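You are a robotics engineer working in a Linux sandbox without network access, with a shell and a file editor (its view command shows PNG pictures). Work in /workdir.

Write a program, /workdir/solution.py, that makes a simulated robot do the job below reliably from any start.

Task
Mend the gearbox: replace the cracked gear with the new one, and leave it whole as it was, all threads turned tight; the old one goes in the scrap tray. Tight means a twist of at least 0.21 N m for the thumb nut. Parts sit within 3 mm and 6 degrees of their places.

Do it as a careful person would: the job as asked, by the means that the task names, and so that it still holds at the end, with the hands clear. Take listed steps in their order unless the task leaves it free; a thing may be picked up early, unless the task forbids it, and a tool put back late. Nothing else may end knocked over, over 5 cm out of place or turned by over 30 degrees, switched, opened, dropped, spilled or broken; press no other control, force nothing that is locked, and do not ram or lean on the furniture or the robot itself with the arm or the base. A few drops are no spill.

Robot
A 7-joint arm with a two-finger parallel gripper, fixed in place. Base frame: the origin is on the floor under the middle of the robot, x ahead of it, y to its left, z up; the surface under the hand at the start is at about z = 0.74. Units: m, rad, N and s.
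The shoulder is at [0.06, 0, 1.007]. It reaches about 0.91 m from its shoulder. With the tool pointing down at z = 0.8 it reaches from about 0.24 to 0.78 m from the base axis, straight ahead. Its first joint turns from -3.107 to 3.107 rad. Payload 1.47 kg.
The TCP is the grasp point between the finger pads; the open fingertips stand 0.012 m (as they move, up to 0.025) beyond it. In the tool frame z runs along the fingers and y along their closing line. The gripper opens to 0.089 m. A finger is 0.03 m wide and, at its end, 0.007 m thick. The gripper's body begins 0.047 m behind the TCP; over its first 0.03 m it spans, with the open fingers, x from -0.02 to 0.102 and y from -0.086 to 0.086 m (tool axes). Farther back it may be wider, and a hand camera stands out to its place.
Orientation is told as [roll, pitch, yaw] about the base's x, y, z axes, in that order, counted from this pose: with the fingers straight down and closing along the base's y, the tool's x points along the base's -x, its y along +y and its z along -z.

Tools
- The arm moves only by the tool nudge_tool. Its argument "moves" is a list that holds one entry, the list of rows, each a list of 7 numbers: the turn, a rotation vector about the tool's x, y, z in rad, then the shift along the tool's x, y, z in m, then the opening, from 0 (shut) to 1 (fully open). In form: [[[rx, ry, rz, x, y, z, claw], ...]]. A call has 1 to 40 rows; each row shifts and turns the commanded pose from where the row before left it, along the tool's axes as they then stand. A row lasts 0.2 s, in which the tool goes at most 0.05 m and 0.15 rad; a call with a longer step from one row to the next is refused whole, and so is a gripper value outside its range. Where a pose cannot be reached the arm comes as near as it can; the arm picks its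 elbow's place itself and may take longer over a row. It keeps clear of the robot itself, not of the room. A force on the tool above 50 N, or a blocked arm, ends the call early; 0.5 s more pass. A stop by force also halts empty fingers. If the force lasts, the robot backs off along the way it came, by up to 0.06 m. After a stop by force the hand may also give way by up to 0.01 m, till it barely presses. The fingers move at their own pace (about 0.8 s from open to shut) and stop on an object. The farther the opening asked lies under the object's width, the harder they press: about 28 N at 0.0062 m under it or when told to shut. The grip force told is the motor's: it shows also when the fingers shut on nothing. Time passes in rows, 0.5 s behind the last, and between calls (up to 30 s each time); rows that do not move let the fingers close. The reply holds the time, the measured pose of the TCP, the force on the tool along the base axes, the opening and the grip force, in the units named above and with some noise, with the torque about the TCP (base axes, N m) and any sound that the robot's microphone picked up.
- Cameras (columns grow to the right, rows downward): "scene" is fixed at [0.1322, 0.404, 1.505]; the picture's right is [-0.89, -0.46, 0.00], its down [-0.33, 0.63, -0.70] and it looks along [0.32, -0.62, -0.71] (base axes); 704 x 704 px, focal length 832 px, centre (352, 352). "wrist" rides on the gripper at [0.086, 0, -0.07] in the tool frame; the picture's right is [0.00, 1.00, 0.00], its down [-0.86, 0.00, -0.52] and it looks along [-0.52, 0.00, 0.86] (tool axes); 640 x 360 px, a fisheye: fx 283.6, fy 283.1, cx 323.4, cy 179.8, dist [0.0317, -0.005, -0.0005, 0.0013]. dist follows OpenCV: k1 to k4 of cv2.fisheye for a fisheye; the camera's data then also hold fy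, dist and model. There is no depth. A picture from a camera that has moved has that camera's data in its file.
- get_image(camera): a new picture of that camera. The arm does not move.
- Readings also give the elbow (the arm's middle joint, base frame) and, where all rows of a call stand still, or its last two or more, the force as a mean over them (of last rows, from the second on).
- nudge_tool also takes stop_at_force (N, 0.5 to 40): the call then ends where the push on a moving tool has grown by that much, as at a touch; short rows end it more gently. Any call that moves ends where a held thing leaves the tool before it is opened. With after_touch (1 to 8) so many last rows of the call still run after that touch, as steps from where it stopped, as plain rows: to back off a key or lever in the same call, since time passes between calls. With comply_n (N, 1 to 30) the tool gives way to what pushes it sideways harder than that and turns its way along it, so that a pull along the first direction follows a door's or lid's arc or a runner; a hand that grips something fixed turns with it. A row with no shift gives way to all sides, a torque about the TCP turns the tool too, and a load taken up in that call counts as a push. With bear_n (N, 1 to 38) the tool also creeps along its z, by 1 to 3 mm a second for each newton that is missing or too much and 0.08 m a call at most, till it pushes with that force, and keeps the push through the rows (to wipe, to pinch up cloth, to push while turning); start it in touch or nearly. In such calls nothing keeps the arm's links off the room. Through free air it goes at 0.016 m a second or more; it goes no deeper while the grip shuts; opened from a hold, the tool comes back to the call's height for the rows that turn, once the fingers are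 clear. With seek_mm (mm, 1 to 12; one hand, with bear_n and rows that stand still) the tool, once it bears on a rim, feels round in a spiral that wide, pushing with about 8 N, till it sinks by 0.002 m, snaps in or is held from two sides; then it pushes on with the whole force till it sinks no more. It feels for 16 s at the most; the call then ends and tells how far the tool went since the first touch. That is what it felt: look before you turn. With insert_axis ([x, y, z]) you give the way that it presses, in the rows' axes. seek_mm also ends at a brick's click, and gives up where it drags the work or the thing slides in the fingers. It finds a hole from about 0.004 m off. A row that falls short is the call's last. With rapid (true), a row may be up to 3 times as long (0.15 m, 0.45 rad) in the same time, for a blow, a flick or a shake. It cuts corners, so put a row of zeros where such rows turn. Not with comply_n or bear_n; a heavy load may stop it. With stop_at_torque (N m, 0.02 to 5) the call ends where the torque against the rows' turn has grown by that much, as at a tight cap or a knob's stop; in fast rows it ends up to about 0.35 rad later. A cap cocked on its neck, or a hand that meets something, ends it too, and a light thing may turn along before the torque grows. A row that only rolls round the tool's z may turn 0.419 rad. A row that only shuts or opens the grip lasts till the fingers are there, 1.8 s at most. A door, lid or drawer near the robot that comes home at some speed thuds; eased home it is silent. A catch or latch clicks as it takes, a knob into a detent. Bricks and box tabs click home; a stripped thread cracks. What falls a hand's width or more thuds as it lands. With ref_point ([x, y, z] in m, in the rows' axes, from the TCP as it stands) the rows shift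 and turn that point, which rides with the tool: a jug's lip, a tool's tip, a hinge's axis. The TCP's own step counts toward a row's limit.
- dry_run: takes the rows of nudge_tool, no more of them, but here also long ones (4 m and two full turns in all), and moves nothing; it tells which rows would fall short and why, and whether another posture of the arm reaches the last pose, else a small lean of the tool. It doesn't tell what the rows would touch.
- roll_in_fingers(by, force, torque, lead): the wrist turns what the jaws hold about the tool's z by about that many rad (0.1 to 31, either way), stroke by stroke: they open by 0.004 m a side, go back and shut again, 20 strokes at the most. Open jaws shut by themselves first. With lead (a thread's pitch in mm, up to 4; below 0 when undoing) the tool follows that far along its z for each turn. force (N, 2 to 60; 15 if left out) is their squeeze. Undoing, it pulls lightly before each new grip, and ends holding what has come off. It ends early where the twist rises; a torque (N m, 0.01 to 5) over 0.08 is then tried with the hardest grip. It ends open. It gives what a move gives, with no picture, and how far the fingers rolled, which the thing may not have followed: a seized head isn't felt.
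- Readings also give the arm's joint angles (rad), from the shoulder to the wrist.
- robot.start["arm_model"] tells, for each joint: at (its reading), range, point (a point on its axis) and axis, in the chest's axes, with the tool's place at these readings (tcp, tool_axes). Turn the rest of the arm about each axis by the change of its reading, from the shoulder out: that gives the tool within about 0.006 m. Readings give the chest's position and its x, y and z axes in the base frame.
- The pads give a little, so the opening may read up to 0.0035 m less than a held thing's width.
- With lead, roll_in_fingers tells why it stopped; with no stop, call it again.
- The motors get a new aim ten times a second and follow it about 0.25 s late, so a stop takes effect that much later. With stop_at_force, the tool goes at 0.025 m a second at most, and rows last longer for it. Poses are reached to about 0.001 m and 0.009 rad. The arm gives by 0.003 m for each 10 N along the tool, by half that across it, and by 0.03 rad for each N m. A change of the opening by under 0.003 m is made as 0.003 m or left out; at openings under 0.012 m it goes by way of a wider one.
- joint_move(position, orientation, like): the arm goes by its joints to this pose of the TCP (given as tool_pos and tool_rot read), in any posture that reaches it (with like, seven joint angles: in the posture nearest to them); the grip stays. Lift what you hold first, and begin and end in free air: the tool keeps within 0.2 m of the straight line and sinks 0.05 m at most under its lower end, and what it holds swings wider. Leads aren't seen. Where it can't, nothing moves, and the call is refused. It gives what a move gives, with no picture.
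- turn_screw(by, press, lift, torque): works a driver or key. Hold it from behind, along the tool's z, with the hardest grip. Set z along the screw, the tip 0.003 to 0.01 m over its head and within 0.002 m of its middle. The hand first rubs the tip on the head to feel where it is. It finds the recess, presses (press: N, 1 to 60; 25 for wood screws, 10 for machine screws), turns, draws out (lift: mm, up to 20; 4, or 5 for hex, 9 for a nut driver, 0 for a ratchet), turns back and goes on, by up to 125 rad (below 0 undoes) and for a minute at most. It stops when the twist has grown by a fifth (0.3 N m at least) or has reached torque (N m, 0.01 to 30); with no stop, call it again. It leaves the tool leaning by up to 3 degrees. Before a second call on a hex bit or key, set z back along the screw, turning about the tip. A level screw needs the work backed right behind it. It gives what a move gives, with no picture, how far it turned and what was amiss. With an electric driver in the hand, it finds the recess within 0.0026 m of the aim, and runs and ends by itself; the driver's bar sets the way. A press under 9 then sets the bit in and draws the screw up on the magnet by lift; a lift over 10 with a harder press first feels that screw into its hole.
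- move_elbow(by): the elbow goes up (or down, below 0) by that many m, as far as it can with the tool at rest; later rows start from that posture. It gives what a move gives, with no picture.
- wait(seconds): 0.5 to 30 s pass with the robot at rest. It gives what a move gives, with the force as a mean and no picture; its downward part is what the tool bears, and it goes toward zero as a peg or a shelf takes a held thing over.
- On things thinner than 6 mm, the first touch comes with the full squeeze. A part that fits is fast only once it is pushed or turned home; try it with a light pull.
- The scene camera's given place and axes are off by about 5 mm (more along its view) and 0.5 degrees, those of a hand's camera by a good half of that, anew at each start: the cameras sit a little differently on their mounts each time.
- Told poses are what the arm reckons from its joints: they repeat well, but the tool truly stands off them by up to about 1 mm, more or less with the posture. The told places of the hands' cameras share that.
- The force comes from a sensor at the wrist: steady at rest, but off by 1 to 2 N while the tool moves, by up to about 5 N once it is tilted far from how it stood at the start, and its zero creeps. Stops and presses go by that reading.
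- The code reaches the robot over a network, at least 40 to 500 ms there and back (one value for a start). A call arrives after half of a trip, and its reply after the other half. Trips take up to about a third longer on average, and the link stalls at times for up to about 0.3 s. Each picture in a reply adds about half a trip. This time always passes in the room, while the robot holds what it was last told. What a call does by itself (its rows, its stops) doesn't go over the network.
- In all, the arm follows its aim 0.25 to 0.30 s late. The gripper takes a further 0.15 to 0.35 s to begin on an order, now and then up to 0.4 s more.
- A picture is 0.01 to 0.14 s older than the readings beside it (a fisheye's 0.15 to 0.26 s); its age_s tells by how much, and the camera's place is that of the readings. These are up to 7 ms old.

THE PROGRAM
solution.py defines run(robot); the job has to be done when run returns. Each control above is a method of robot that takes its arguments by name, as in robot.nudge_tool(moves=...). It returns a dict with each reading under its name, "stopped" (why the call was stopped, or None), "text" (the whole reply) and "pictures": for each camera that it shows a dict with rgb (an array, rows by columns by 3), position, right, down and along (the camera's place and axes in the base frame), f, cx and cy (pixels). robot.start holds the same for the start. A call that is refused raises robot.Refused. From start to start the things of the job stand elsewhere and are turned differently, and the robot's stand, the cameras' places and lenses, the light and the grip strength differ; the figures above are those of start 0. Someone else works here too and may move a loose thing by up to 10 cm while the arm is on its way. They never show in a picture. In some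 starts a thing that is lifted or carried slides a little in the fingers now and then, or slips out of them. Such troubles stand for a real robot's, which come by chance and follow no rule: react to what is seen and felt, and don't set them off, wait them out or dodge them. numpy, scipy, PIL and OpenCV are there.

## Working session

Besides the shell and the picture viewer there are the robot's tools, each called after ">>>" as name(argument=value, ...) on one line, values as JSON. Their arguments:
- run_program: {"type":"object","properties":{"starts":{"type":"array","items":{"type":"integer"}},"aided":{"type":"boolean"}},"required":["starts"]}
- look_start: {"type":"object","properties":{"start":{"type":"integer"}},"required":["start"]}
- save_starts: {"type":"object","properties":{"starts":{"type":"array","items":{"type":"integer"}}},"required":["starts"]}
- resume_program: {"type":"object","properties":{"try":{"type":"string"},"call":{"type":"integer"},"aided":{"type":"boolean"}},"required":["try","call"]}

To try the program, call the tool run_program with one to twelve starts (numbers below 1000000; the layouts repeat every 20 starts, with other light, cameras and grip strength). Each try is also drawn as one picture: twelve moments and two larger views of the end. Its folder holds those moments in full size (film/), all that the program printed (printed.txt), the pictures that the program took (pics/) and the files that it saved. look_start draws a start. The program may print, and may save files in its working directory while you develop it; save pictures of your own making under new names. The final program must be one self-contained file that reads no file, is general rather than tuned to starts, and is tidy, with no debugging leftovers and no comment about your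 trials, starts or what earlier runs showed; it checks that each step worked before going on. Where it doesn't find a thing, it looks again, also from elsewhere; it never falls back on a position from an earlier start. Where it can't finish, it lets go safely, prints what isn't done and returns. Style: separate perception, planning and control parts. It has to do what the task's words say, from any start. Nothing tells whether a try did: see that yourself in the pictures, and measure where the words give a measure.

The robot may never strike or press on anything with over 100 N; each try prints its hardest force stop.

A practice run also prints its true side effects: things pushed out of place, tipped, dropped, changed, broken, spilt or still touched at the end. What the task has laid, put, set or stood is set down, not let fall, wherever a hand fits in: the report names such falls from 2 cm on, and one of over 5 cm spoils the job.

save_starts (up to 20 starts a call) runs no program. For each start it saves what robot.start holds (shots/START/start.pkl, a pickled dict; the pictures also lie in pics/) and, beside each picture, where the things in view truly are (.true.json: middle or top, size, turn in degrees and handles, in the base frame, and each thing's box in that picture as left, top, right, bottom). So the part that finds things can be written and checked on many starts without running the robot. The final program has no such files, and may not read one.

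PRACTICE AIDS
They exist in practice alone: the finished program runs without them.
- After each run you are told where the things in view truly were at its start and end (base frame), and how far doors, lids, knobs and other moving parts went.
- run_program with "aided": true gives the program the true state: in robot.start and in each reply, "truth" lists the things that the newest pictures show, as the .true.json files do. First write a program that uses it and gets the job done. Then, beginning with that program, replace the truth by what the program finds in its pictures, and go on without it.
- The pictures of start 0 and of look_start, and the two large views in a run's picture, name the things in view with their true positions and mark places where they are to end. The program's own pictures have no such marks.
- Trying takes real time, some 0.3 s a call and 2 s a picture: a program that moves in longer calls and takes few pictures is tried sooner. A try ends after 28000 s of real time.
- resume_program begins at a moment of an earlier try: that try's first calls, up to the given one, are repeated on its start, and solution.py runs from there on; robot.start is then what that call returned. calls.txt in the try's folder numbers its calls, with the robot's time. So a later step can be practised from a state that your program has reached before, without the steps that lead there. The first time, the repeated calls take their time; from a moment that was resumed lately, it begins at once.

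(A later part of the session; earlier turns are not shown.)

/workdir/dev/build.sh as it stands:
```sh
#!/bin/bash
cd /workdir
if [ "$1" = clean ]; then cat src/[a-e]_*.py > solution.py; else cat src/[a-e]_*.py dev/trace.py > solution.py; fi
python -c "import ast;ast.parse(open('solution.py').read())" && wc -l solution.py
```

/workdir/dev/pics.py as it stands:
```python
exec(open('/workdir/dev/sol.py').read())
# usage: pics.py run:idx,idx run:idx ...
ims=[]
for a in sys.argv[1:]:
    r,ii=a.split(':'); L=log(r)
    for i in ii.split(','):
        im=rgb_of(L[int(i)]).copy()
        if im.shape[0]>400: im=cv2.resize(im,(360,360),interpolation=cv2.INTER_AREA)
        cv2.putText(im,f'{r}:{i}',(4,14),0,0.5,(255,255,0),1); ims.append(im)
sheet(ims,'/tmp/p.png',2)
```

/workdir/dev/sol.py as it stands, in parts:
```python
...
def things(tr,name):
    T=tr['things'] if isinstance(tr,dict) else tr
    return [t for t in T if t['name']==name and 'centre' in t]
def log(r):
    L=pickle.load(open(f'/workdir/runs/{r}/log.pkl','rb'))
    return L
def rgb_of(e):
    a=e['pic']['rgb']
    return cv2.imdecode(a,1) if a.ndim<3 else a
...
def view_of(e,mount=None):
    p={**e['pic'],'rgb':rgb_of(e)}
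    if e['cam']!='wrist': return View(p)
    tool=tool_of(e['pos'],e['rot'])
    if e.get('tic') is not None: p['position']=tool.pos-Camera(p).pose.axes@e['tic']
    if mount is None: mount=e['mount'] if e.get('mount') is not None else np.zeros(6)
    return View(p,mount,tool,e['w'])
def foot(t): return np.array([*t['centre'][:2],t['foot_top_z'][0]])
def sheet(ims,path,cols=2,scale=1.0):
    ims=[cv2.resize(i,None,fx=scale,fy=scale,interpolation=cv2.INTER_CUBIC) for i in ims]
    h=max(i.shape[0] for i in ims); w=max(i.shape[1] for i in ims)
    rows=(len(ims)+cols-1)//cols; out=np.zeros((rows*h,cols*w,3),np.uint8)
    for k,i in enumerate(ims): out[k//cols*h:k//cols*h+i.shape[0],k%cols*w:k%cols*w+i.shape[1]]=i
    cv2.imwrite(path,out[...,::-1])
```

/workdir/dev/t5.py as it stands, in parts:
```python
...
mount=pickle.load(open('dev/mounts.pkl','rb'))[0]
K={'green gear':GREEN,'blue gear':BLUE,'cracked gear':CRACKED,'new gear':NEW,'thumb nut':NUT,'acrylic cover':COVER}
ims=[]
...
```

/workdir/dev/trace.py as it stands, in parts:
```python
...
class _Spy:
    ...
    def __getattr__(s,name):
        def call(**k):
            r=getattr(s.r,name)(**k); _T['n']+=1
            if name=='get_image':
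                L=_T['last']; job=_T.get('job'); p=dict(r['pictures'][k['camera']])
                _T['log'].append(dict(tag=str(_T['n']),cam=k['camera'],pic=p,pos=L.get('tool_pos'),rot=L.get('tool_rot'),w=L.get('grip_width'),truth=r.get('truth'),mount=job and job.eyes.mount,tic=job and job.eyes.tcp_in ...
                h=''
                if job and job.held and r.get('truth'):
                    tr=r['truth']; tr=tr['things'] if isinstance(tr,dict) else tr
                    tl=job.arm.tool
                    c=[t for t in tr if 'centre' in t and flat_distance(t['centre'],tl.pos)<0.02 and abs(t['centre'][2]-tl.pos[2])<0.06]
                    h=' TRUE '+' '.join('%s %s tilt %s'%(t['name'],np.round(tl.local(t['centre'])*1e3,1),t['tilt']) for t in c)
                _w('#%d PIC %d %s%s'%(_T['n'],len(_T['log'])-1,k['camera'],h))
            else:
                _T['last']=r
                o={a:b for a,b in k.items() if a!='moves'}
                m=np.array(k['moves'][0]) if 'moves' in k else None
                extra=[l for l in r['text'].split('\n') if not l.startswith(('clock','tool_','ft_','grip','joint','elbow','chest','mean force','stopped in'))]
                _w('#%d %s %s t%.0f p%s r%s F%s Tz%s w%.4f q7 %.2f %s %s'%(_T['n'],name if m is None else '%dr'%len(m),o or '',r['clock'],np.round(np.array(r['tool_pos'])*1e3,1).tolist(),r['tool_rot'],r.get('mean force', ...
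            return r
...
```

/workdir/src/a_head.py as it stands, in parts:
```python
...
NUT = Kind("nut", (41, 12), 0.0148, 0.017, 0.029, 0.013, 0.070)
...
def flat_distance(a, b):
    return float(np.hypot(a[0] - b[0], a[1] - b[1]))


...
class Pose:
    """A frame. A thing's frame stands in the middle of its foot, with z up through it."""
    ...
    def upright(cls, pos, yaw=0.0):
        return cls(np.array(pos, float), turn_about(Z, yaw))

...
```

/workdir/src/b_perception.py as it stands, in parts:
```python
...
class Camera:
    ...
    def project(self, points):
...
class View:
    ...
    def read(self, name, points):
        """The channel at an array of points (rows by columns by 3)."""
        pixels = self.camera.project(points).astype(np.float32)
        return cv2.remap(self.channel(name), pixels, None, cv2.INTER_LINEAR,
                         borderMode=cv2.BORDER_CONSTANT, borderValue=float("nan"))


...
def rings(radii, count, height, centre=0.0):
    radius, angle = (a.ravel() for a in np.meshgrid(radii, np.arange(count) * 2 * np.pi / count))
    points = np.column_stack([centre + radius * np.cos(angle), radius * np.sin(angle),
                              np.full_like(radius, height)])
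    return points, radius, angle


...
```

```bash
cd /workdir && python - <<'EOF'
exec(open('/workdir/dev/sol.py').read())
for s in (2,3,4,7,8,9,10,11,12,13):
    L=log(f'012_start{s}')
    for i,e in enumerate(L):
        if e['held']=='cracked gear':
            t=things(e['truth'],'scrap tray')
            if not t: continue
            v=view_of(e); 
            g=Pose.upright([*t[0]['centre'][:2],e['table']],np.radians(t[0]['turn']) if 'turn' in t[0] else 0)
            if s==2 and i<20: print(t[0])
            print(s,i,np.round(np.array(e['pos'])-g.pos,3))
EOF
grep -n "scrap(cracked" -A60 runs/012_start7/trace.txt | grep -E "fit_pose|PIC" | cut -c1-220; grep -n "scrap(cracked" -A60 runs/012_start2/trace.txt | grep -E "fit_pose|PIC" | cut -c1-220
```

```text
{'name': 'scrap tray', 'centre': [0.528, 0.1, 0.755], 'size': [0.13, 0.11, 0.03], 'yaw': -90.0, 'tilt': 0, 'foot_top_z': [0.74, 0.77]}
2 18 [-0.   -0.06  0.18]
2 23 [0.   0.03 0.18]
2 24 [-0.    0.03  0.18]
3 18 [ 0.03 -0.03  0.18]
4 18 [ 0.03 -0.04  0.18]
7 18 [-0.    0.02  0.18]
8 18 [ 0.03 -0.03  0.18]
9 18 [ 0.03 -0.03  0.18]
10 18 [0.01 0.03 0.18]
10 19 [0.   0.04 0.18]
11 18 [ 0.03 -0.03  0.18]
12 18 [-0.    0.04  0.18]
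13 18 [-0.    0.04  0.19]
422-        #196 PIC 17 wrist
423-        . fit_pose(P([477.8, -168.1, 756.7] 1.571 t0.0), [[0.0, 0.0, 0.012]]) -> [P([477.8, -168.1, 757.1] 1.571 t0.0), [0.7703]]
436-      #205 PIC 18 wrist TRUE cracked gear [ 1.   0.3 29.3] tilt 1
437-      . fit_pose(P([526.5, 32.2, 739.7] 1.511 t0.0), [[0.005, 0.0, 0.0], [0.0, 0.005, 0.0]], [[0.0, 0.0, 0.15]]) -> [P([529.3, 28.9, 739.7] 1.578 t0.0), [0.6474]]
450-      #213 PIC 19 wrist
451-      . fit_pose(P([529.3, 28.9, 739.7] 1.578 t0.0), [[0.005, 0.0, 0.0], [0.0, 0.005, 0.0]], [[0.0, 0.0, 0.15]]) -> [P([526.6, 35.3, 739.7] 1.567 t0.0), [0.5543]]
453-        . fit_pose(P([529.3, 52.9, 739.7] 1.571 t0.0), [[0.008, 0.0, 0.0], [0.0, 0.008, 0.0]], [[0.0, 0.0, 0.15]]) -> [P([528.6, 48.4, 739.7] 1.567 t0.0), [0.8709]]
463-        #216 PIC 20 wrist
464-        . fit_pose(P([514.7, -430.1, 739.7] 0.000 t0.0), [[0.005, 0.0, 0.0], [0.0, 0.005, 0.0]], []) -> [P([514.1, -430.5, 739.7] 0.000 t0.0), [0.9108, 0.9747]]
474-        #223 PIC 21 wrist
475-        . fit_pose(P([514.1, -430.5, 739.7] 0.000 t0.0), [[0.005, 0.0, 0.0], [0.0, 0.005, 0.0]], []) -> [P([513.7, -430.8, 739.7] 0.000 t0.0), [0.8462, 0.9819]]
444-        #200 PIC 17 wrist
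445-        . fit_pose(P([476.9, -117.8, 756.3] 1.570 t0.0), [[0.0, 0.0, 0.012]]) -> [P([476.9, -117.8, 758.3] 1.570 t0.0), [0.8119]]
456-      #207 PIC 18 wrist TRUE cracked gear [-0.7  0.4 34.3] tilt 1
457-      . fit_pose(P([527.4, 81.7, 739.3] 1.569 t0.0), [[0.005, 0.0, 0.0], [0.0, 0.005, 0.0]], [[0.0, 0.0, 0.15]]) -> [P([527.9, 86.8, 739.3] 1.569 t0.0), [0.7918]]
475-        #217 PIC 19 wrist
476-        . fit_pose(P([527.2, 85.8, 739.3] 1.570 t0.0), [[0.005, 0.0, 0.0], [0.0, 0.005, 0.0]], []) -> [P([529.0, 87.7, 739.3] 1.570 t0.0), [0.7919, 0.9725]]
484-        #222 PIC 20 wrist
485-        . fit_pose(P([529.0, 87.7, 739.3] 1.570 t0.0), [[0.005, 0.0, 0.0], [0.0, 0.005, 0.0]], []) -> [P([529.1, 88.2, 739.3] 1.570 t0.0), [0.8603, 0.9504]]
501-        #230 PIC 21 wrist
502-        . fit_pose(P([528.4, 88.2, 739.3] 1.570 t0.0), [[0.005, 0.0, 0.0], [0.0, 0.005, 0.0]], []) -> [P([526.2, 86.5, 739.3] 1.570 t0.0), [0.8326, 0.9700]]
508-        #233 PIC 22 wrist
509-        . fit_pose(P([526.2, 86.5, 739.3] 1.570 t0.0), [[0.005, 0.0, 0.0], [0.0, 0.005, 0.0]], []) -> [P([526.2, 87.0, 739.3] 1.570 t0.0), [0.8586, 0.9497]]
519-      #240 PIC 23 wrist TRUE cracked gear [ 2.3 -0.6 25.6] tilt 0
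520-      . fit_pose(P([527.9, 86.8, 739.3] 1.569 t0.0), [[0.005, 0.0, 0.0], [0.0, 0.005, 0.0]], [[0.0, 0.0, 0.15]]) -> [P([527.5, 92.8, 739.3] 1.569 t0.0), [0.8037]]
524-      #242 PIC 24 wrist TRUE cracked gear [ 2.8 -0.8 26.2] tilt 0
525-      . fit_pose(P([527.5, 92.8, 739.3] 1.569 t0.0), [[0.005, 0.0, 0.0], [0.0, 0.005, 0.0]], [[0.0, 0.0, 0.15]]) -> [P([527.3, 98.5, 739.3] 1.566 t0.0), [0.8784]]
538-      #250 PIC 25 wrist
539-      . fit_pose(P([527.3, 98.5, 739.3] 1.566 t0.0), [[0.005, 0.0, 0.0], [0.0, 0.005, 0.0]], [[0.0, 0.0, 0.15]]) -> [P([527.3, 100.1, 739.3] 1.569 t0.0), [0.9439]]
548-        #253 PIC 26 wrist
549-        . fit_pose(P([602.0, -67.3, 739.3] 0.000 t0.0), [[0.005, 0.0, 0.0], [0.0, 0.005, 0.0]], []) -> [P([603.6, -65.6, 739.3] 0.000 t0.0), [0.8487, 0.9642]]
556-        #257 PIC 27 wrist
```

```bash
cd /workdir && for s in 1 2 3 4 6 7 8 9 10 11 12 13; do echo "== $s: $(grep TRUE runs/012_start$s/trace.txt | sed -e 's/.*TRUE//' -e 's/ gear//g' -e 's/acrylic //g' -e 's/thumb //g' -e 's/  */ /g' | tr '\n' ';')"; done; python dev/pics.py 012_start10:40,42 012_start7:18,19 012_start2:18 012_start6:17
```

```text
== 1: 
== 2:  cracked [-0.7 0.4 34.3] tilt 1; cracked [ 2.3 -0.6 25.6] tilt 0; cracked [ 2.8 -0.8 26.2] tilt 0; new [ 0.4 -0.6 29.5] tilt 0; blue [-0.1 -1.2 29.1] tilt 0; green [ 1.1 -0.5 23.7] tilt 0; cover [ 0.8 -0.9 21.3] tilt 0; nut [-0.2 0.3 18. ] tilt 1; nut [-0.8 0.4 19.2] tilt 0;
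== 3:  cracked [-1.6 -0.2 31.5] tilt 1; new [ 1.5 0.7 30.4] tilt 0; blue [ 1.1 0.3 30.4] tilt 0; green [ 0.2 1. 25.5] tilt 1; cover [ 0.2 1. 23. ] tilt 1; nut [-0.1 -0.5 21. ] tilt 0; nut [-0.1 -0.6 21.2] tilt 0;
== 4:  cracked [ 0.5 -0.3 31.1] tilt 0; new [-0.8 0.1 29.9] tilt 0; blue [-1.4 0.1 30. ] tilt 0; green [ 0.6 -0. 23.8] tilt 0; cover [-0.3 0. 21.8] tilt 0; nut [-0.1 0.8 20.4] tilt 1; nut [-0.7 0.3 20.1] tilt 1;
== 6: 
== 7:  cracked [ 1. 0.3 29.3] tilt 1;
== 8:  cracked [-1.4 0.1 30.9] tilt 1; new [ 0.7 -0.1 30.7] tilt 0; blue [ 0.1 -0.3 29.1] tilt 0; green [-0.4 0.2 23.5] tilt 1; cover [ 1.2 0.6 21.5] tilt 0; nut [ 0.3 -0.1 20.4] tilt 0; nut [ 1. 0. 20.8] tilt 0;
== 9:  cracked [-0.4 -0.1 30.1] tilt 0; new [ 1.7 0.2 30.5] tilt 0; blue [ 0.8 0.3 29.2] tilt 0; green [ 0.8 -0.5 23.6] tilt 0; cover [ 0.5 -0.4 21.3] tilt 0; nut [ 0.9 0.1 20.5] tilt 0; nut [ 0.2 -0.1 20. ] tilt 0;
== 10:  cracked [-1. -0.2 30.6] tilt 1; cracked [-0.4 -0.9 30.4] tilt 0; new [ 0.2 -0.5 30.1] tilt 0; blue [ 1.4 -0.1 29.2] tilt 1; green [ 0.7 -0.7 23.8] tilt 0; cover [-0.5 -0.3 20.8] tilt 1; nut [-0.1 -0.1 18.7] tilt 0;
== 11:  cracked [-1.6 0.5 29.9] tilt 0; new [-0.7 0. 30. ] tilt 0; blue [ 1.3 0.2 29.1] tilt 0; green [-0. -0. 23.4] tilt 1; cover [-0.1 0.2 20.8] tilt 0; nut [ 0. -0.5 18.9] tilt 0; nut [ 0.9 -0.4 19.7] tilt 1;
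== 12:  cracked [ 0.2 1.8 31.9] tilt 0; new [-1.2 1.5 32.1] tilt 0; blue [-0.2 1.3 30.1] tilt 0; green [ 0. 1.8 25.9] tilt 1; cover [-1.8 1.2 22.6] tilt 1; nut [ 2.8 -1.3 21.6] tilt 0; nut [ 2.9 -0.6 21.4] tilt 0;
== 13:  cracked [ 1. -0.3 30.5] tilt 0; new [-0.1 0.2 31.3] tilt 0; blue [ 0.1 0.1 29.1] tilt 0; green [ 0.2 -0.4 24.1] tilt 0; cover [-0.4 -0.1 21. ] tilt 1; nut [-0.6 0.6 20.3] tilt 180; nut [-0.6 0.1 18.3] tilt 180; nut [-0.1 0. 19.1] tilt 1; nut [ 0.4 0.5 19.2] tilt 0;
```

View /tmp/p.png

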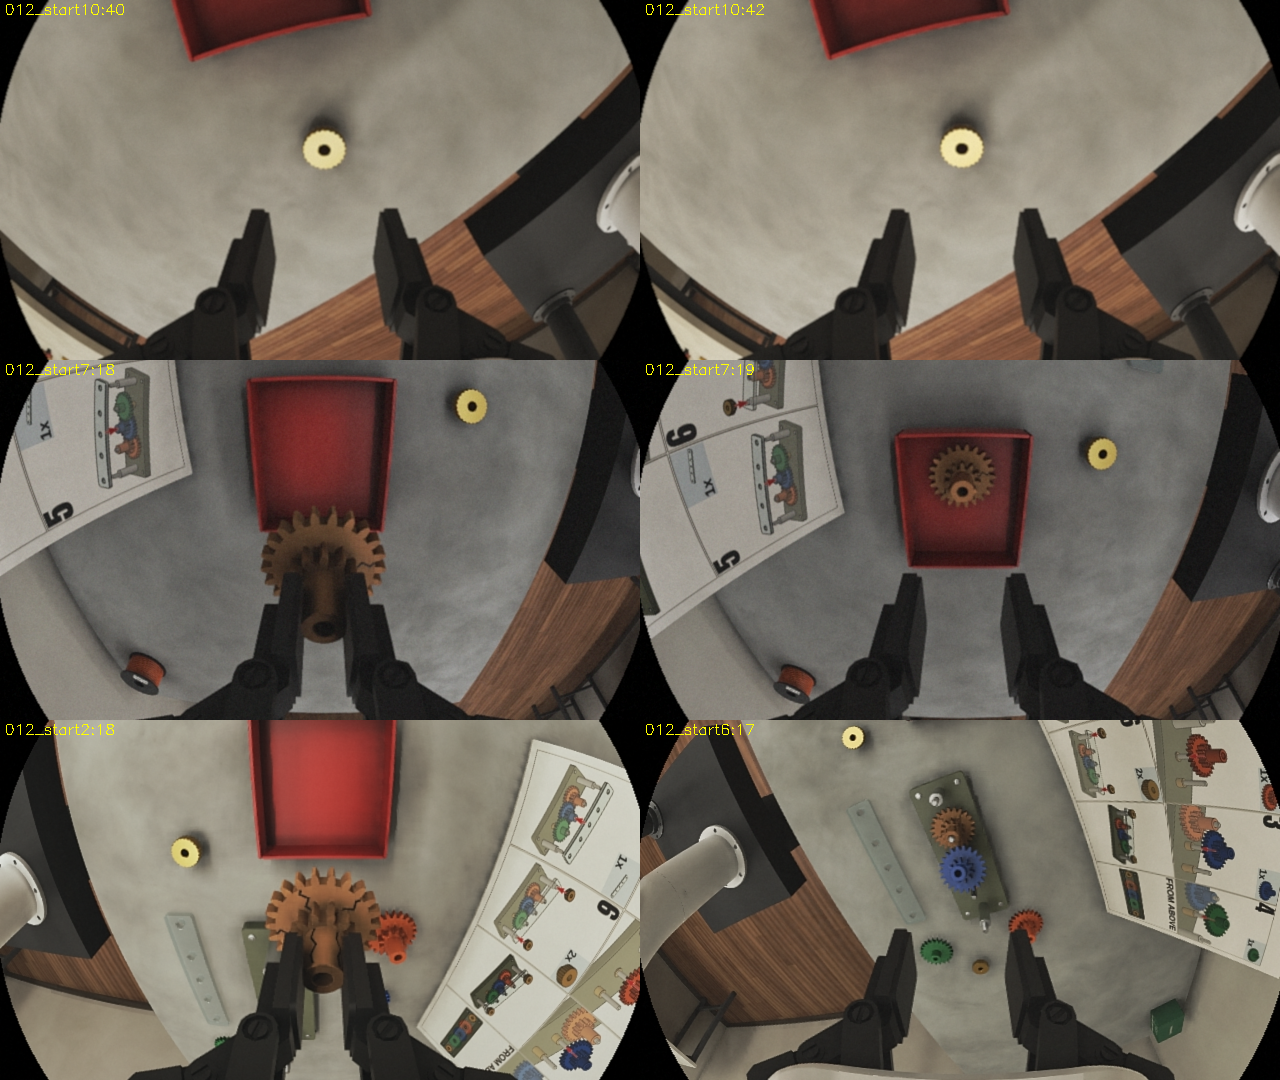

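```bash
cd /workdir && grep -n "attempt(screw on the nut at the green" -A200 runs/012_start13/trace.txt | grep -E "PIC|fit_pose|!!|bear|comes_away" | cut -c1-200 | head -60; python - <<'EOF'
exec(open('/workdir/dev/sol.py').read())
L=log('012_start13'); ims=[]
for i,e in enumerate(L):
    if i<36: continue
    for t in things(e['truth'],'thumb nut'):
        if flat_distance(t['centre'],e['pos'])<0.01 and e['pos'][2]-t['centre'][2]<0.06:
            v=view_of(e); u=v.camera.project(np.array(t['centre'])).astype(int)
            c=rgb_of(e)[max(u[1]-50,0):u[1]+50,u[0]-50:u[0]+50].copy(); c=cv2.resize(c,None,fx=3,fy=3,interpolation=cv2.INTER_CUBIC)
            cv2.putText(c,f"{i} tilt {t['tilt']}",(4,14),0,0.5,(255,255,0),1); ims.append(c)
sheet(ims[:12],'/tmp/p.png',4)
EOF
```

```text
632-          #304 PIC 35 wrist
633-          . fit_pose(P([313.3, -314.7, 739.6] 0.409 t0.0), [[0.005, 0.0, 0.0], [0.0, 0.005, 0.0]], []) -> [P([313.8, -314.5, 739.6] 0.409 t0.0), [0.9722, 0.8904]]
640-          #308 PIC 36 wrist
641-          . fit_pose(P([313.8, -314.5, 739.6] 0.409 t0.0), [[0.005, 0.0, 0.0], [0.0, 0.005, 0.0]], []) -> [P([313.8, -314.6, 739.6] 0.409 t0.0), [0.9492, 0.7756]]
648-        !! Slipped('it slipped out of the fingers')
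649-      !! Slipped('it slipped out of the fingers')
650-    !! Slipped('it slipped out of the fingers')
660-          #317 PIC 37 wrist
661-          . fit_pose(P([313.6, -314.6, 739.6] 0.409 t0.0), [[0.005, 0.0, 0.0], [0.0, 0.005, 0.0]], []) -> [P([312.5, -313.1, 739.6] 0.409 t0.0), [0.4373, 0.0000]]
663-            . fit_pose(P([275.6, -350.6, 739.6] 0.000 t0.0), [[0.008, 0.0, 0.0], [0.0, 0.008, 0.0]], []) -> [P([271.2, -351.6, 739.6] 0.000 t0.0), [0.9658, 0.7980]]
668-          #319 PIC 38 wrist
669-          . fit_pose(P([271.2, -351.6, 739.6] 0.000 t0.0), [[0.005, 0.0, 0.0], [0.0, 0.005, 0.0]], []) -> [P([271.1, -351.7, 739.6] 0.000 t0.0), [0.9721, 0.9136]]
674-          #321 PIC 39 wrist
675-          . fit_pose(P([271.1, -351.7, 739.6] 0.000 t0.0), [[0.005, 0.0, 0.0], [0.0, 0.005, 0.0]], []) -> [P([271.8, -351.8, 739.6] 0.000 t0.0), [0.9593, 0.7221]]
681-        !! Slipped('it slipped out of the fingers')
682-      !! Slipped('it slipped out of the fingers')
683-    !! Slipped('it slipped out of the fingers')
692-          #328 PIC 40 wrist
693-          . fit_pose(P([270.8, -351.0, 739.6] 0.000 t0.0), [[0.005, 0.0, 0.0], [0.0, 0.005, 0.0]], []) -> [P([272.9, -347.6, 739.6] 0.000 t0.0), [0.3649, 0.1061]]
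695-            . fit_pose(P([278.8, -365.0, 739.6] 0.000 t0.0), [[0.008, 0.0, 0.0], [0.0, 0.008, 0.0]], []) -> [P([276.7, -364.9, 739.6] 0.000 t0.0), [0.9708, 0.9202]]
700-          #330 PIC 41 wrist
701-          . fit_pose(P([276.7, -364.9, 739.6] 0.000 t0.0), [[0.005, 0.0, 0.0], [0.0, 0.005, 0.0]], []) -> [P([276.2, -365.0, 739.6] 0.000 t0.0), [0.9722, 0.9118]]
706-          #332 PIC 42 wrist
707-          . fit_pose(P([276.2, -365.0, 739.6] 0.000 t0.0), [[0.005, 0.0, 0.0], [0.0, 0.005, 0.0]], []) -> [P([276.7, -365.1, 739.6] 0.000 t0.0), [0.9611, 0.7138]]
719-          #340 PIC 43 wrist TRUE thumb nut [-0.6  0.6 20.3] tilt 180
720-          . fit_pose(P([477.4, -252.3, 827.4] 1.568 t0.0), [[0.0, 0.006, 0.0]]) -> [P([477.4, -252.4, 827.4] 1.568 t0.0), [0.7301]]
728-      #347 19r {'bear_n': 4, 'stop_at_torque': 0.15} t563 p[478.2, -251.9, 836.6] r[-0.003, -0.002, -0.765] F[-1.0, 0.8, 3.0] Tz0.02 w0.0283 q7 2.58  
729-      > comes_away(-0.8800)
732-      < comes_away True
739-          #354 PIC 44 wrist TRUE thumb nut [-0.6  0.1 18.3] tilt 180
740-          . fit_pose(P([478.0, -252.3, 827.4] 1.484 t0.3), [[0.0005, 0.006, 0.0]]) -> [P([477.8, -254.1, 827.4] 1.484 t0.3), [0.6877]]
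741-          !! Trouble('the nut at the green gear has slid in the fingers')
742-        !! Trouble('the nut at the green gear has slid in the fingers')
743-      !! Trouble('the nut at the green gear has slid in the fingers')
744-    !! Trouble('the nut at the green gear has slid in the fingers')
765-          #365 PIC 45 wrist
766-          . fit_pose(P([363.0, -240.4, 739.6] 3.055 t0.0), [[0.005, 0.0, 0.0], [0.0, 0.005, 0.0]], []) -> [P([363.3, -240.1, 739.6] 3.055 t0.0), [0.9538, 0.8994]]
772-          #368 PIC 46 wrist
773-          . fit_pose(P([363.3, -240.1, 739.6] 3.055 t0.0), [[0.005, 0.0, 0.0], [0.0, 0.005, 0.0]], []) -> [P([363.6, -240.3, 739.6] 3.055 t0.0), [0.9608, 0.7323]]
779-        !! Slipped('it slipped out of the fingers')
780-      !! Slipped('it slipped out of the fingers')
781-    !! Slipped('it slipped out of the fingers')
790-          #375 PIC 47 wrist
791-          . fit_pose(P([363.5, -240.4, 739.6] 3.055 t0.0), [[0.005, 0.0, 0.0], [0.0, 0.005, 0.0]], []) -> [P([367.5, -244.9, 739.6] 3.055 t0.0), [0.3723, 0.0891]]
793-            . fit_pose(P([363.5, -226.4, 739.6] 0.000 t0.0), [[0.008, 0.0, 0.0], [0.0, 0.008, 0.0]], []) -> [P([362.4, -227.2, 739.6] 0.000 t0.0), [0.9722, 0.9018]]
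798-          #377 PIC 48 wrist
799-          . fit_pose(P([362.4, -227.2, 739.6] 3.142 t0.0), [[0.005, 0.0, 0.0], [0.0, 0.005, 0.0]], []) -> [P([362.6, -226.8, 739.6] 3.142 t0.0), [0.9683, 0.8948]]
804-          #379 PIC 49 wrist
805-          . fit_pose(P([362.6, -226.8, 739.6] 3.142 t0.0), [[0.005, 0.0, 0.0], [0.0, 0.005, 0.0]], []) -> [P([362.6, -227.0, 739.6] 3.142 t0.0), [0.9887, 0.7516]]
817-          #387 PIC 50 wrist TRUE thumb nut [-0.1  0.  19.1] tilt 1
818-          . fit_pose(P([478.0, -252.4, 827.6] 1.512 t0.4), [[0.0004, 0.006, -0.0]]) -> [P([478.0, -251.6, 827.6] 1.512 t0.4), [0.9410]]
821-      #389 18r {'bear_n': 4, 'stop_at_torque': 0.15} t630 p[477.8, -252.1, 844.1] r[-0.005, -0.002, -0.522] F[-2.5, -3.2, 1.9] Tz0.03 w0.0297 q7 2.39  
822-      > comes_away(-0.9800)
825-      < comes_away False
```

View /tmp/p.png

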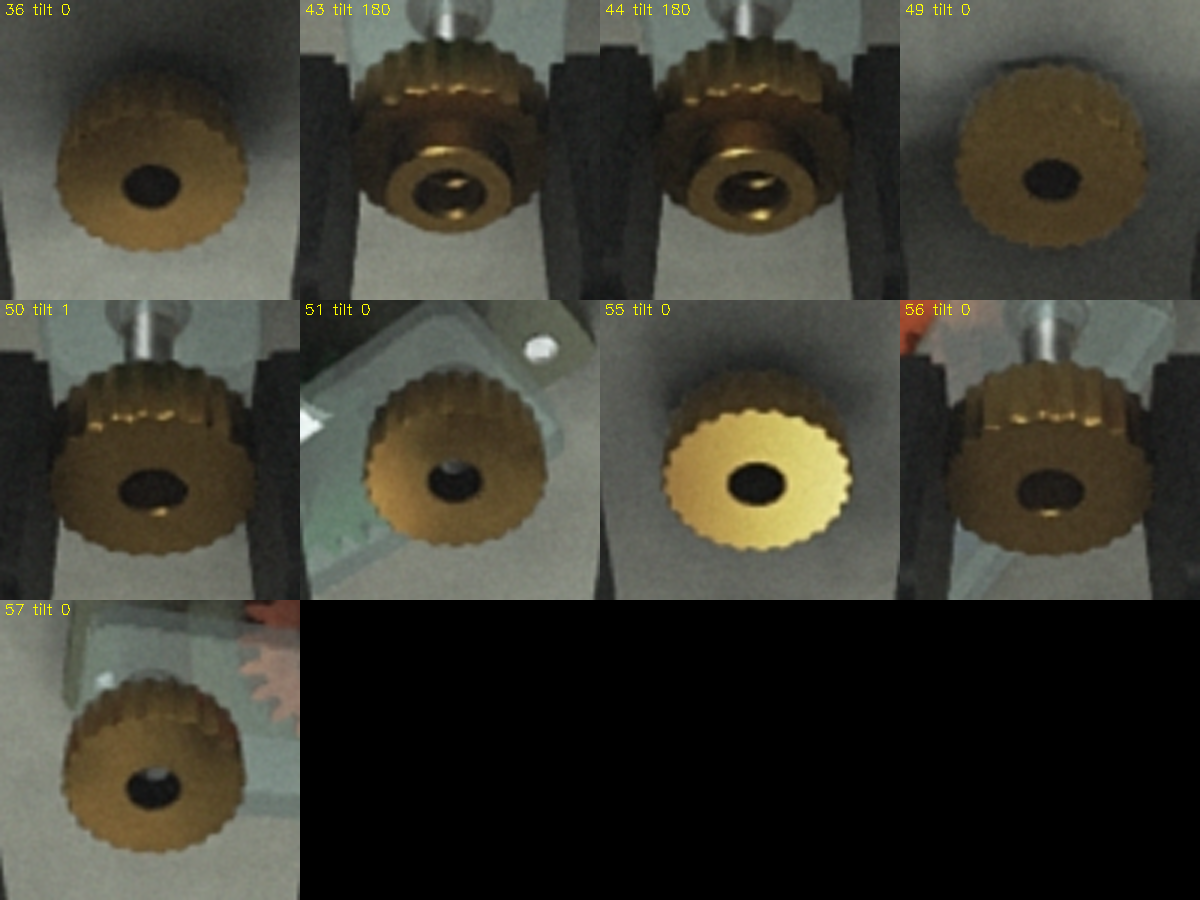

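```bash
cd /workdir && python - <<'EOF'
exec(open('/workdir/dev/sol.py').read())
rows=[]
for s in (1,2,3,4,6,7,8,9,10,11,12,13):
    L=log(f'012_start{s}')
    for i,e in enumerate(L[:46]):
        if e['cam']!='wrist' or e['mount'] is None or not e['mount'].any(): continue
        v=None
        for t in things(e['truth'],'thumb nut'):
            if t['tilt']>3 or e['held'] or np.linalg.norm(np.array(t['centre'])-e['pos'])>0.2: continue
            v=v or view_of(e)
            pts=rings([0.008,0.011],12,NUT.height)[0]+foot(t)
            u=v.camera.project(pts).astype(int)
            if (u<0).any() or (u[:,0]>639).any() or (u[:,1]>359).any() or v.hidden[u[:,1],u[:,0]].any(): continue
            c=np.median(v.colour[u[:,1],u[:,0]],0); raw=np.median(rgb_of(e)[u[:,1],u[:,0]],0)
            h=cv2.cvtColor(c[None,None].astype(np.float32),cv2.COLOR_RGB2HSV)[0,0]
            rows.append([s,i,*h,*raw])
R=np.array(rows); print(len(R)); print(R[np.argsort(-R[:,2])][:12]); print(R[np.argsort(R[:,3])][:8]); print(R[np.argsort(R[:,4])][:5]); print(R[np.argsort(R[:,2])][:5])
EOF
```

```text
120
[[  3.    20.    61.17   0.2    1.6  232.   217.   151.5 ]
 [ 10.    42.    59.17   0.17   1.51 240.   228.   170.  ]
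 [ 11.    20.    57.66   0.26   1.85 238.   216.   129.  ]
 [ 10.    40.    55.83   0.17   1.52 226.5  215.   162.  ]
 [ 10.    44.    55.36   0.17   1.51 228.5  216.5  162.5 ]
 [ 12.    20.    54.17   0.26   1.81 224.   217.   149.  ]
 [ 11.    21.    53.04   0.42   1.75 199.   172.    82.5 ]
 [  2.    19.    51.49   0.47   1.29 212.5  192.5   99.  ]
 [  7.    20.    50.87   0.43   2.1  216.5  197.5  117.  ]
 [  2.    21.    50.79   0.47   1.28 212.5  191.    99.5 ]
 [ 13.    20.    50.31   0.42   1.9  201.   192.   108.  ]
 [ 13.    35.    48.46   0.48   1.95 203.   190.5  100.  ]]
[[ 10.    40.    55.83   0.17   1.52 226.5  215.   162.  ]
 [ 10.    44.    55.36   0.17   1.51 228.5  216.5  162.5 ]
 [ 10.    42.    59.17   0.17   1.51 240.   228.   170.  ]
 [  3.    20.    61.17   0.2    1.6  232.   217.   151.5 ]
 [ 12.    20.    54.17   0.26   1.81 224.   217.   149.  ]
 [ 11.    20.    57.66   0.26   1.85 238.   216.   129.  ]
 [ 13.    20.    50.31   0.42   1.9  201.   192.   108.  ]
 [ 11.    21.    53.04   0.42   1.75 199.   172.    82.5 ]]
[[ 4.   32.   33.36  0.52  0.53 63.   49.   31.  ]
 [ 4.   16.   33.56  0.5   0.55 69.5  55.   35.  ]
 [ 2.   34.   33.4   0.49  0.55 79.   60.   34.  ]
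 [11.   28.   32.14  0.48  0.55 74.   52.5  28.  ]
 [ 2.   11.   34.45  0.52  0.56 87.5  66.   36.  ]]
[[  9.    10.    30.87   0.46   0.63  63.    47.5   29.  ]
 [  3.    44.    30.97   0.52   0.89 152.   107.    61.  ]
 [  9.    35.    31.03   0.46   0.62  67.    51.    31.  ]
 [  3.    31.    31.13   0.56   0.87 132.5   90.5   48.  ]
 [  9.    12.    31.26   0.45   0.59  62.    48.    29.  ]]
```

```bash
cd /workdir && python - <<'EOF'
s=open('dev/trace.py').read()
s=s.replace("w%.4f q7 %.2f %s %s'","w%.4f q%s %s %s'").replace("r['joint angles'][6],","' '.join('%.1f'%q for q in r['joint angles']),")
open('dev/trace.py','w').write(s)
import pickle,numpy as np
st=pickle.load(open('shots/0/start.pkl','rb'))
print(st['arm_model'])
EOF
dev/build.sh; grep -c "sight False" runs/012*/trace.txt; grep "sight False" -B4 runs/012_start{1,3,4,8,9,11,12}/trace.txt | grep -E "sight\(|spot|fit_pose" | cut -c1-210
```

```text
{'at': [-0.74962, -0.25237, 0.28397, 2.08689, 0.0733, 1.29818, 2.64766], 'range': [[-3.05433, 3.05433], [-2.02458, 2.05949], [-3.05433, 3.05433], [-0.05236, 3.15905], [-3.05433, 3.05433], [-1.65806, 3.10669], [-3.05433, 3.05433]], 'point': [[0.06, 0.0, 0.0], [0.06, 0.0, 0.0], [0.0064, 0.0499, 0.2837], [0.0522, 0.0274, 0.2963], [0.3636, -0.1338, 0.2785], [0.3636, -0.1338, 0.2785], [0.4306, -0.1698, 0.1815]], 'axis': [[0.0, 0.0, 1.0], [0.6813, 0.732, 0.0], [-0.1828, 0.1702, 0.9683], [0.4554, 0.8875, -0.07], [0.8481, -0.4564, -0.2692], [0.474, 0.8805, 0.0005], [0.0003, 0.0005, -1.0]], 'slides': [False, False, False, False, False, False, False], 'tcp': [0.4306, -0.1698, 0.0317], 'tool_axes': [[-1.0, -0.0001, -0.0003], [-0.0001, 1.0, 0.0005], [0.0003, 0.0005, -1.0]]}
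1331 solution.py
runs/012_start1/trace.txt:1
runs/012_start10/trace.txt:31
runs/012_start11/trace.txt:0
runs/012_start12/trace.txt:1
runs/012_start13/trace.txt:4
runs/012_start2/trace.txt:2
runs/012_start3/trace.txt:1
runs/012_start4/trace.txt:0
runs/012_start6/trace.txt:0
runs/012_start7/trace.txt:1
runs/012_start8/trace.txt:0
runs/012_start9/trace.txt:0
runs/012_start1/trace.txt-        > spot(View, green gear, [0.4809, 0.2658, 0.7406], 0.4500)
runs/012_start1/trace.txt-          . fit_pose(P([488.9, 253.8, 740.6] 0.000 t0.0), [[0.008, 0.0, 0.0], [0.0, 0.008, 0.0]], []) -> [P([491.3, 250.0, 740.6] 0.000 t0.0), [0.6634, 0.9208]]
runs/012_start1/trace.txt-        < spot P([491.3, 250.0, 740.6] 3.142 t0.0)
runs/012_start3/trace.txt-        . fit_pose(P([621.4, 151.2, 740.6] 0.000 t0.0), [[0.005, 0.0, 0.0], [0.0, 0.005, 0.0]], []) -> [P([616.0, 152.8, 740.6] 0.000 t0.0), [0.1075, 0.3056]]
runs/012_start3/trace.txt-        > spot(View, new gear, [0.6214, 0.1512, 0.7406], 0.1600)
runs/012_start3/trace.txt-          . fit_pose(P([615.4, 63.2, 740.6] 0.000 t0.0), [[0.008, 0.0, 0.0], [0.0, 0.008, 0.0]], []) -> [P([613.7, 62.8, 740.6] 0.000 t0.0), [0.8176, 0.9608]]
runs/012_start3/trace.txt-        < spot P([613.7, 62.8, 740.6] 0.000 t0.0)
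runs/012_start12/trace.txt-        . fit_pose(P([460.8, -263.4, 741.2] 0.000 t0.0), [[0.005, 0.0, 0.0], [0.0, 0.005, 0.0]], []) -> [P([457.0, -260.2, 741.2] 0.000 t0.0), [0.0403, 0.1924]]
runs/012_start12/trace.txt-        > spot(View, new gear, [0.4608, -0.2634, 0.7412], 0.1600)
runs/012_start12/trace.txt-          . fit_pose(P([386.8, -305.4, 741.2] 0.000 t0.0), [[0.008, 0.0, 0.0], [0.0, 0.008, 0.0]], []) -> [P([385.3, -303.5, 741.2] 0.000 t0.0), [0.8302, 0.9711]]
runs/012_start12/trace.txt-        < spot P([385.3, -303.5, 741.2] 0.000 t0.0)
```

>>> run_program(starts=[7,14], aided=true)

```text
start 7: the program ran to its end; ended at 435 s after 232 calls; force stops 0; side effects: none; picture: runs/013_start7/film.png
truly, at the start (base frame, m): new gear middle [0.514, -0.431, 0.762], turned -42.0 degrees; blue gear middle [0.478, -0.21, 0.784], turned -90.0 degrees; green gear middle [0.478, -0.252, 0.789], turned -90.0 degrees; acrylic cover middle [0.478, -0.21, 0.806], turned -90.0 degrees; thumb nut middle [0.478, -0.118, 0.818], turned -90.0 degrees; thumb nut middle [0.478, -0.302, 0.818], turned -90.0 degrees; cracked gear middle [0.478, -0.168, 0.779], turned -90.0 degrees; scrap tray top [0.528, 0.05, 0.744], turned -90.0 degrees; scrap tray middle [0.528, 0.05, 0.755], turned -90.0 degrees; gearbox leaflet middle [0.753, -0.142, 0.873], turned -88.0 degrees
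truly, at the end (base frame, m): new gear middle [0.506, -0.426, 0.762], turned -44.0 degrees; blue gear middle [0.594, -0.198, 0.757], turned -149.0 degrees; green gear middle [0.369, -0.37, 0.752], turned -90.0 degrees; acrylic cover middle [0.363, -0.19, 0.744], turned -90.0 degrees; thumb nut middle [0.374, -0.03, 0.749], turned -47.0 degrees; thumb nut middle [0.423, -0.435, 0.749], turned 156.0 degrees; cracked gear middle [0.53, 0.037, 0.766], turned -90.0 degrees; scrap tray top [0.528, 0.05, 0.744], turned -90.0 degrees; gearbox leaflet middle [0.753, -0.142, 0.873], turned -88.0 degrees
Trouble at 'fit the new gear': the arm did not get to [ 0.513 -0.428  0.894]: out of reach
Trouble in laying down the new gear: the arm did not get to [ 0.514 -0.426  0.894]: out of reach

    self.recover()
    ~~~~~~~~~~~~^^
  File "solution.py", line 1290, in g
    try: r=fn(*a,**k)
           ~~^^^^^^^^
  File "solution.py", line 853, in recover
    self.arm.rise_to(self.travel_height())
    ~~~~~~~~~~~~~~~~^^^^^^^^^^^^^^^^^^^^^^
  File "solution.py", line 727, in rise_to
    self.move([*self.tool.pos[:2], z], rest=0)
    ~~~~~~~~~^^^^^^^^^^^^^^^^^^^^^^^^^^^^^^^^^
  File "solution.py", line 723, in move
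    raise Trouble(f"the arm did not get to {np.round(pos, 3)}: {stopped or 'out of reach'}")
<run_path>.Trouble: the arm did not get to [ 0.516 -0.424  0.866]: out of reach

clock 435.3 calls 232 pics 22

start 14: the program ran to its end; ended at 821 s after 426 calls; force stops 0; side effects: none; picture: runs/013_start14/film.png
truly, at the start (base frame, m): new gear middle [0.592, 0.319, 0.762], turned -23.0 degrees; blue gear middle [0.451, 0.366, 0.784], turned -45.0 degrees; green gear middle [0.481, 0.337, 0.789], turned -45.0 degrees; acrylic cover middle [0.451, 0.366, 0.806], turned -45.0 degrees; thumb nut middle [0.386, 0.431, 0.818], turned -45.0 degrees; thumb nut middle [0.516, 0.301, 0.818], turned -45.0 degrees; cracked gear middle [0.422, 0.396, 0.779], turned -45.0 degrees; scrap tray top [0.303, 0.585, 0.744], turned -45.0 degrees
truly, at the end (base frame, m): new gear middle [0.421, 0.396, 0.779], turned -26.0 degrees; blue gear middle [0.451, 0.367, 0.784], turned -52.0 degrees; green gear middle [0.481, 0.336, 0.789], turned -45.0 degrees; acrylic cover middle [0.451, 0.367, 0.806], turned -45.0 degrees; thumb nut middle [0.386, 0.431, 0.818], turned 146.0 degrees; thumb nut middle [0.516, 0.301, 0.818], turned 162.0 degrees; cracked gear middle [0.304, 0.585, 0.766], turned -45.0 degrees; scrap tray top [0.303, 0.585, 0.744], turned -45.0 degrees; scrap tray middle [0.303, 0.585, 0.755], turned -45.0 degrees; gearbox leaflet middle [0.745, 0.526, 0.873], turned -46.0 degrees
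The gearbox is mended.
clock 821.0 calls 426 pics 47
```

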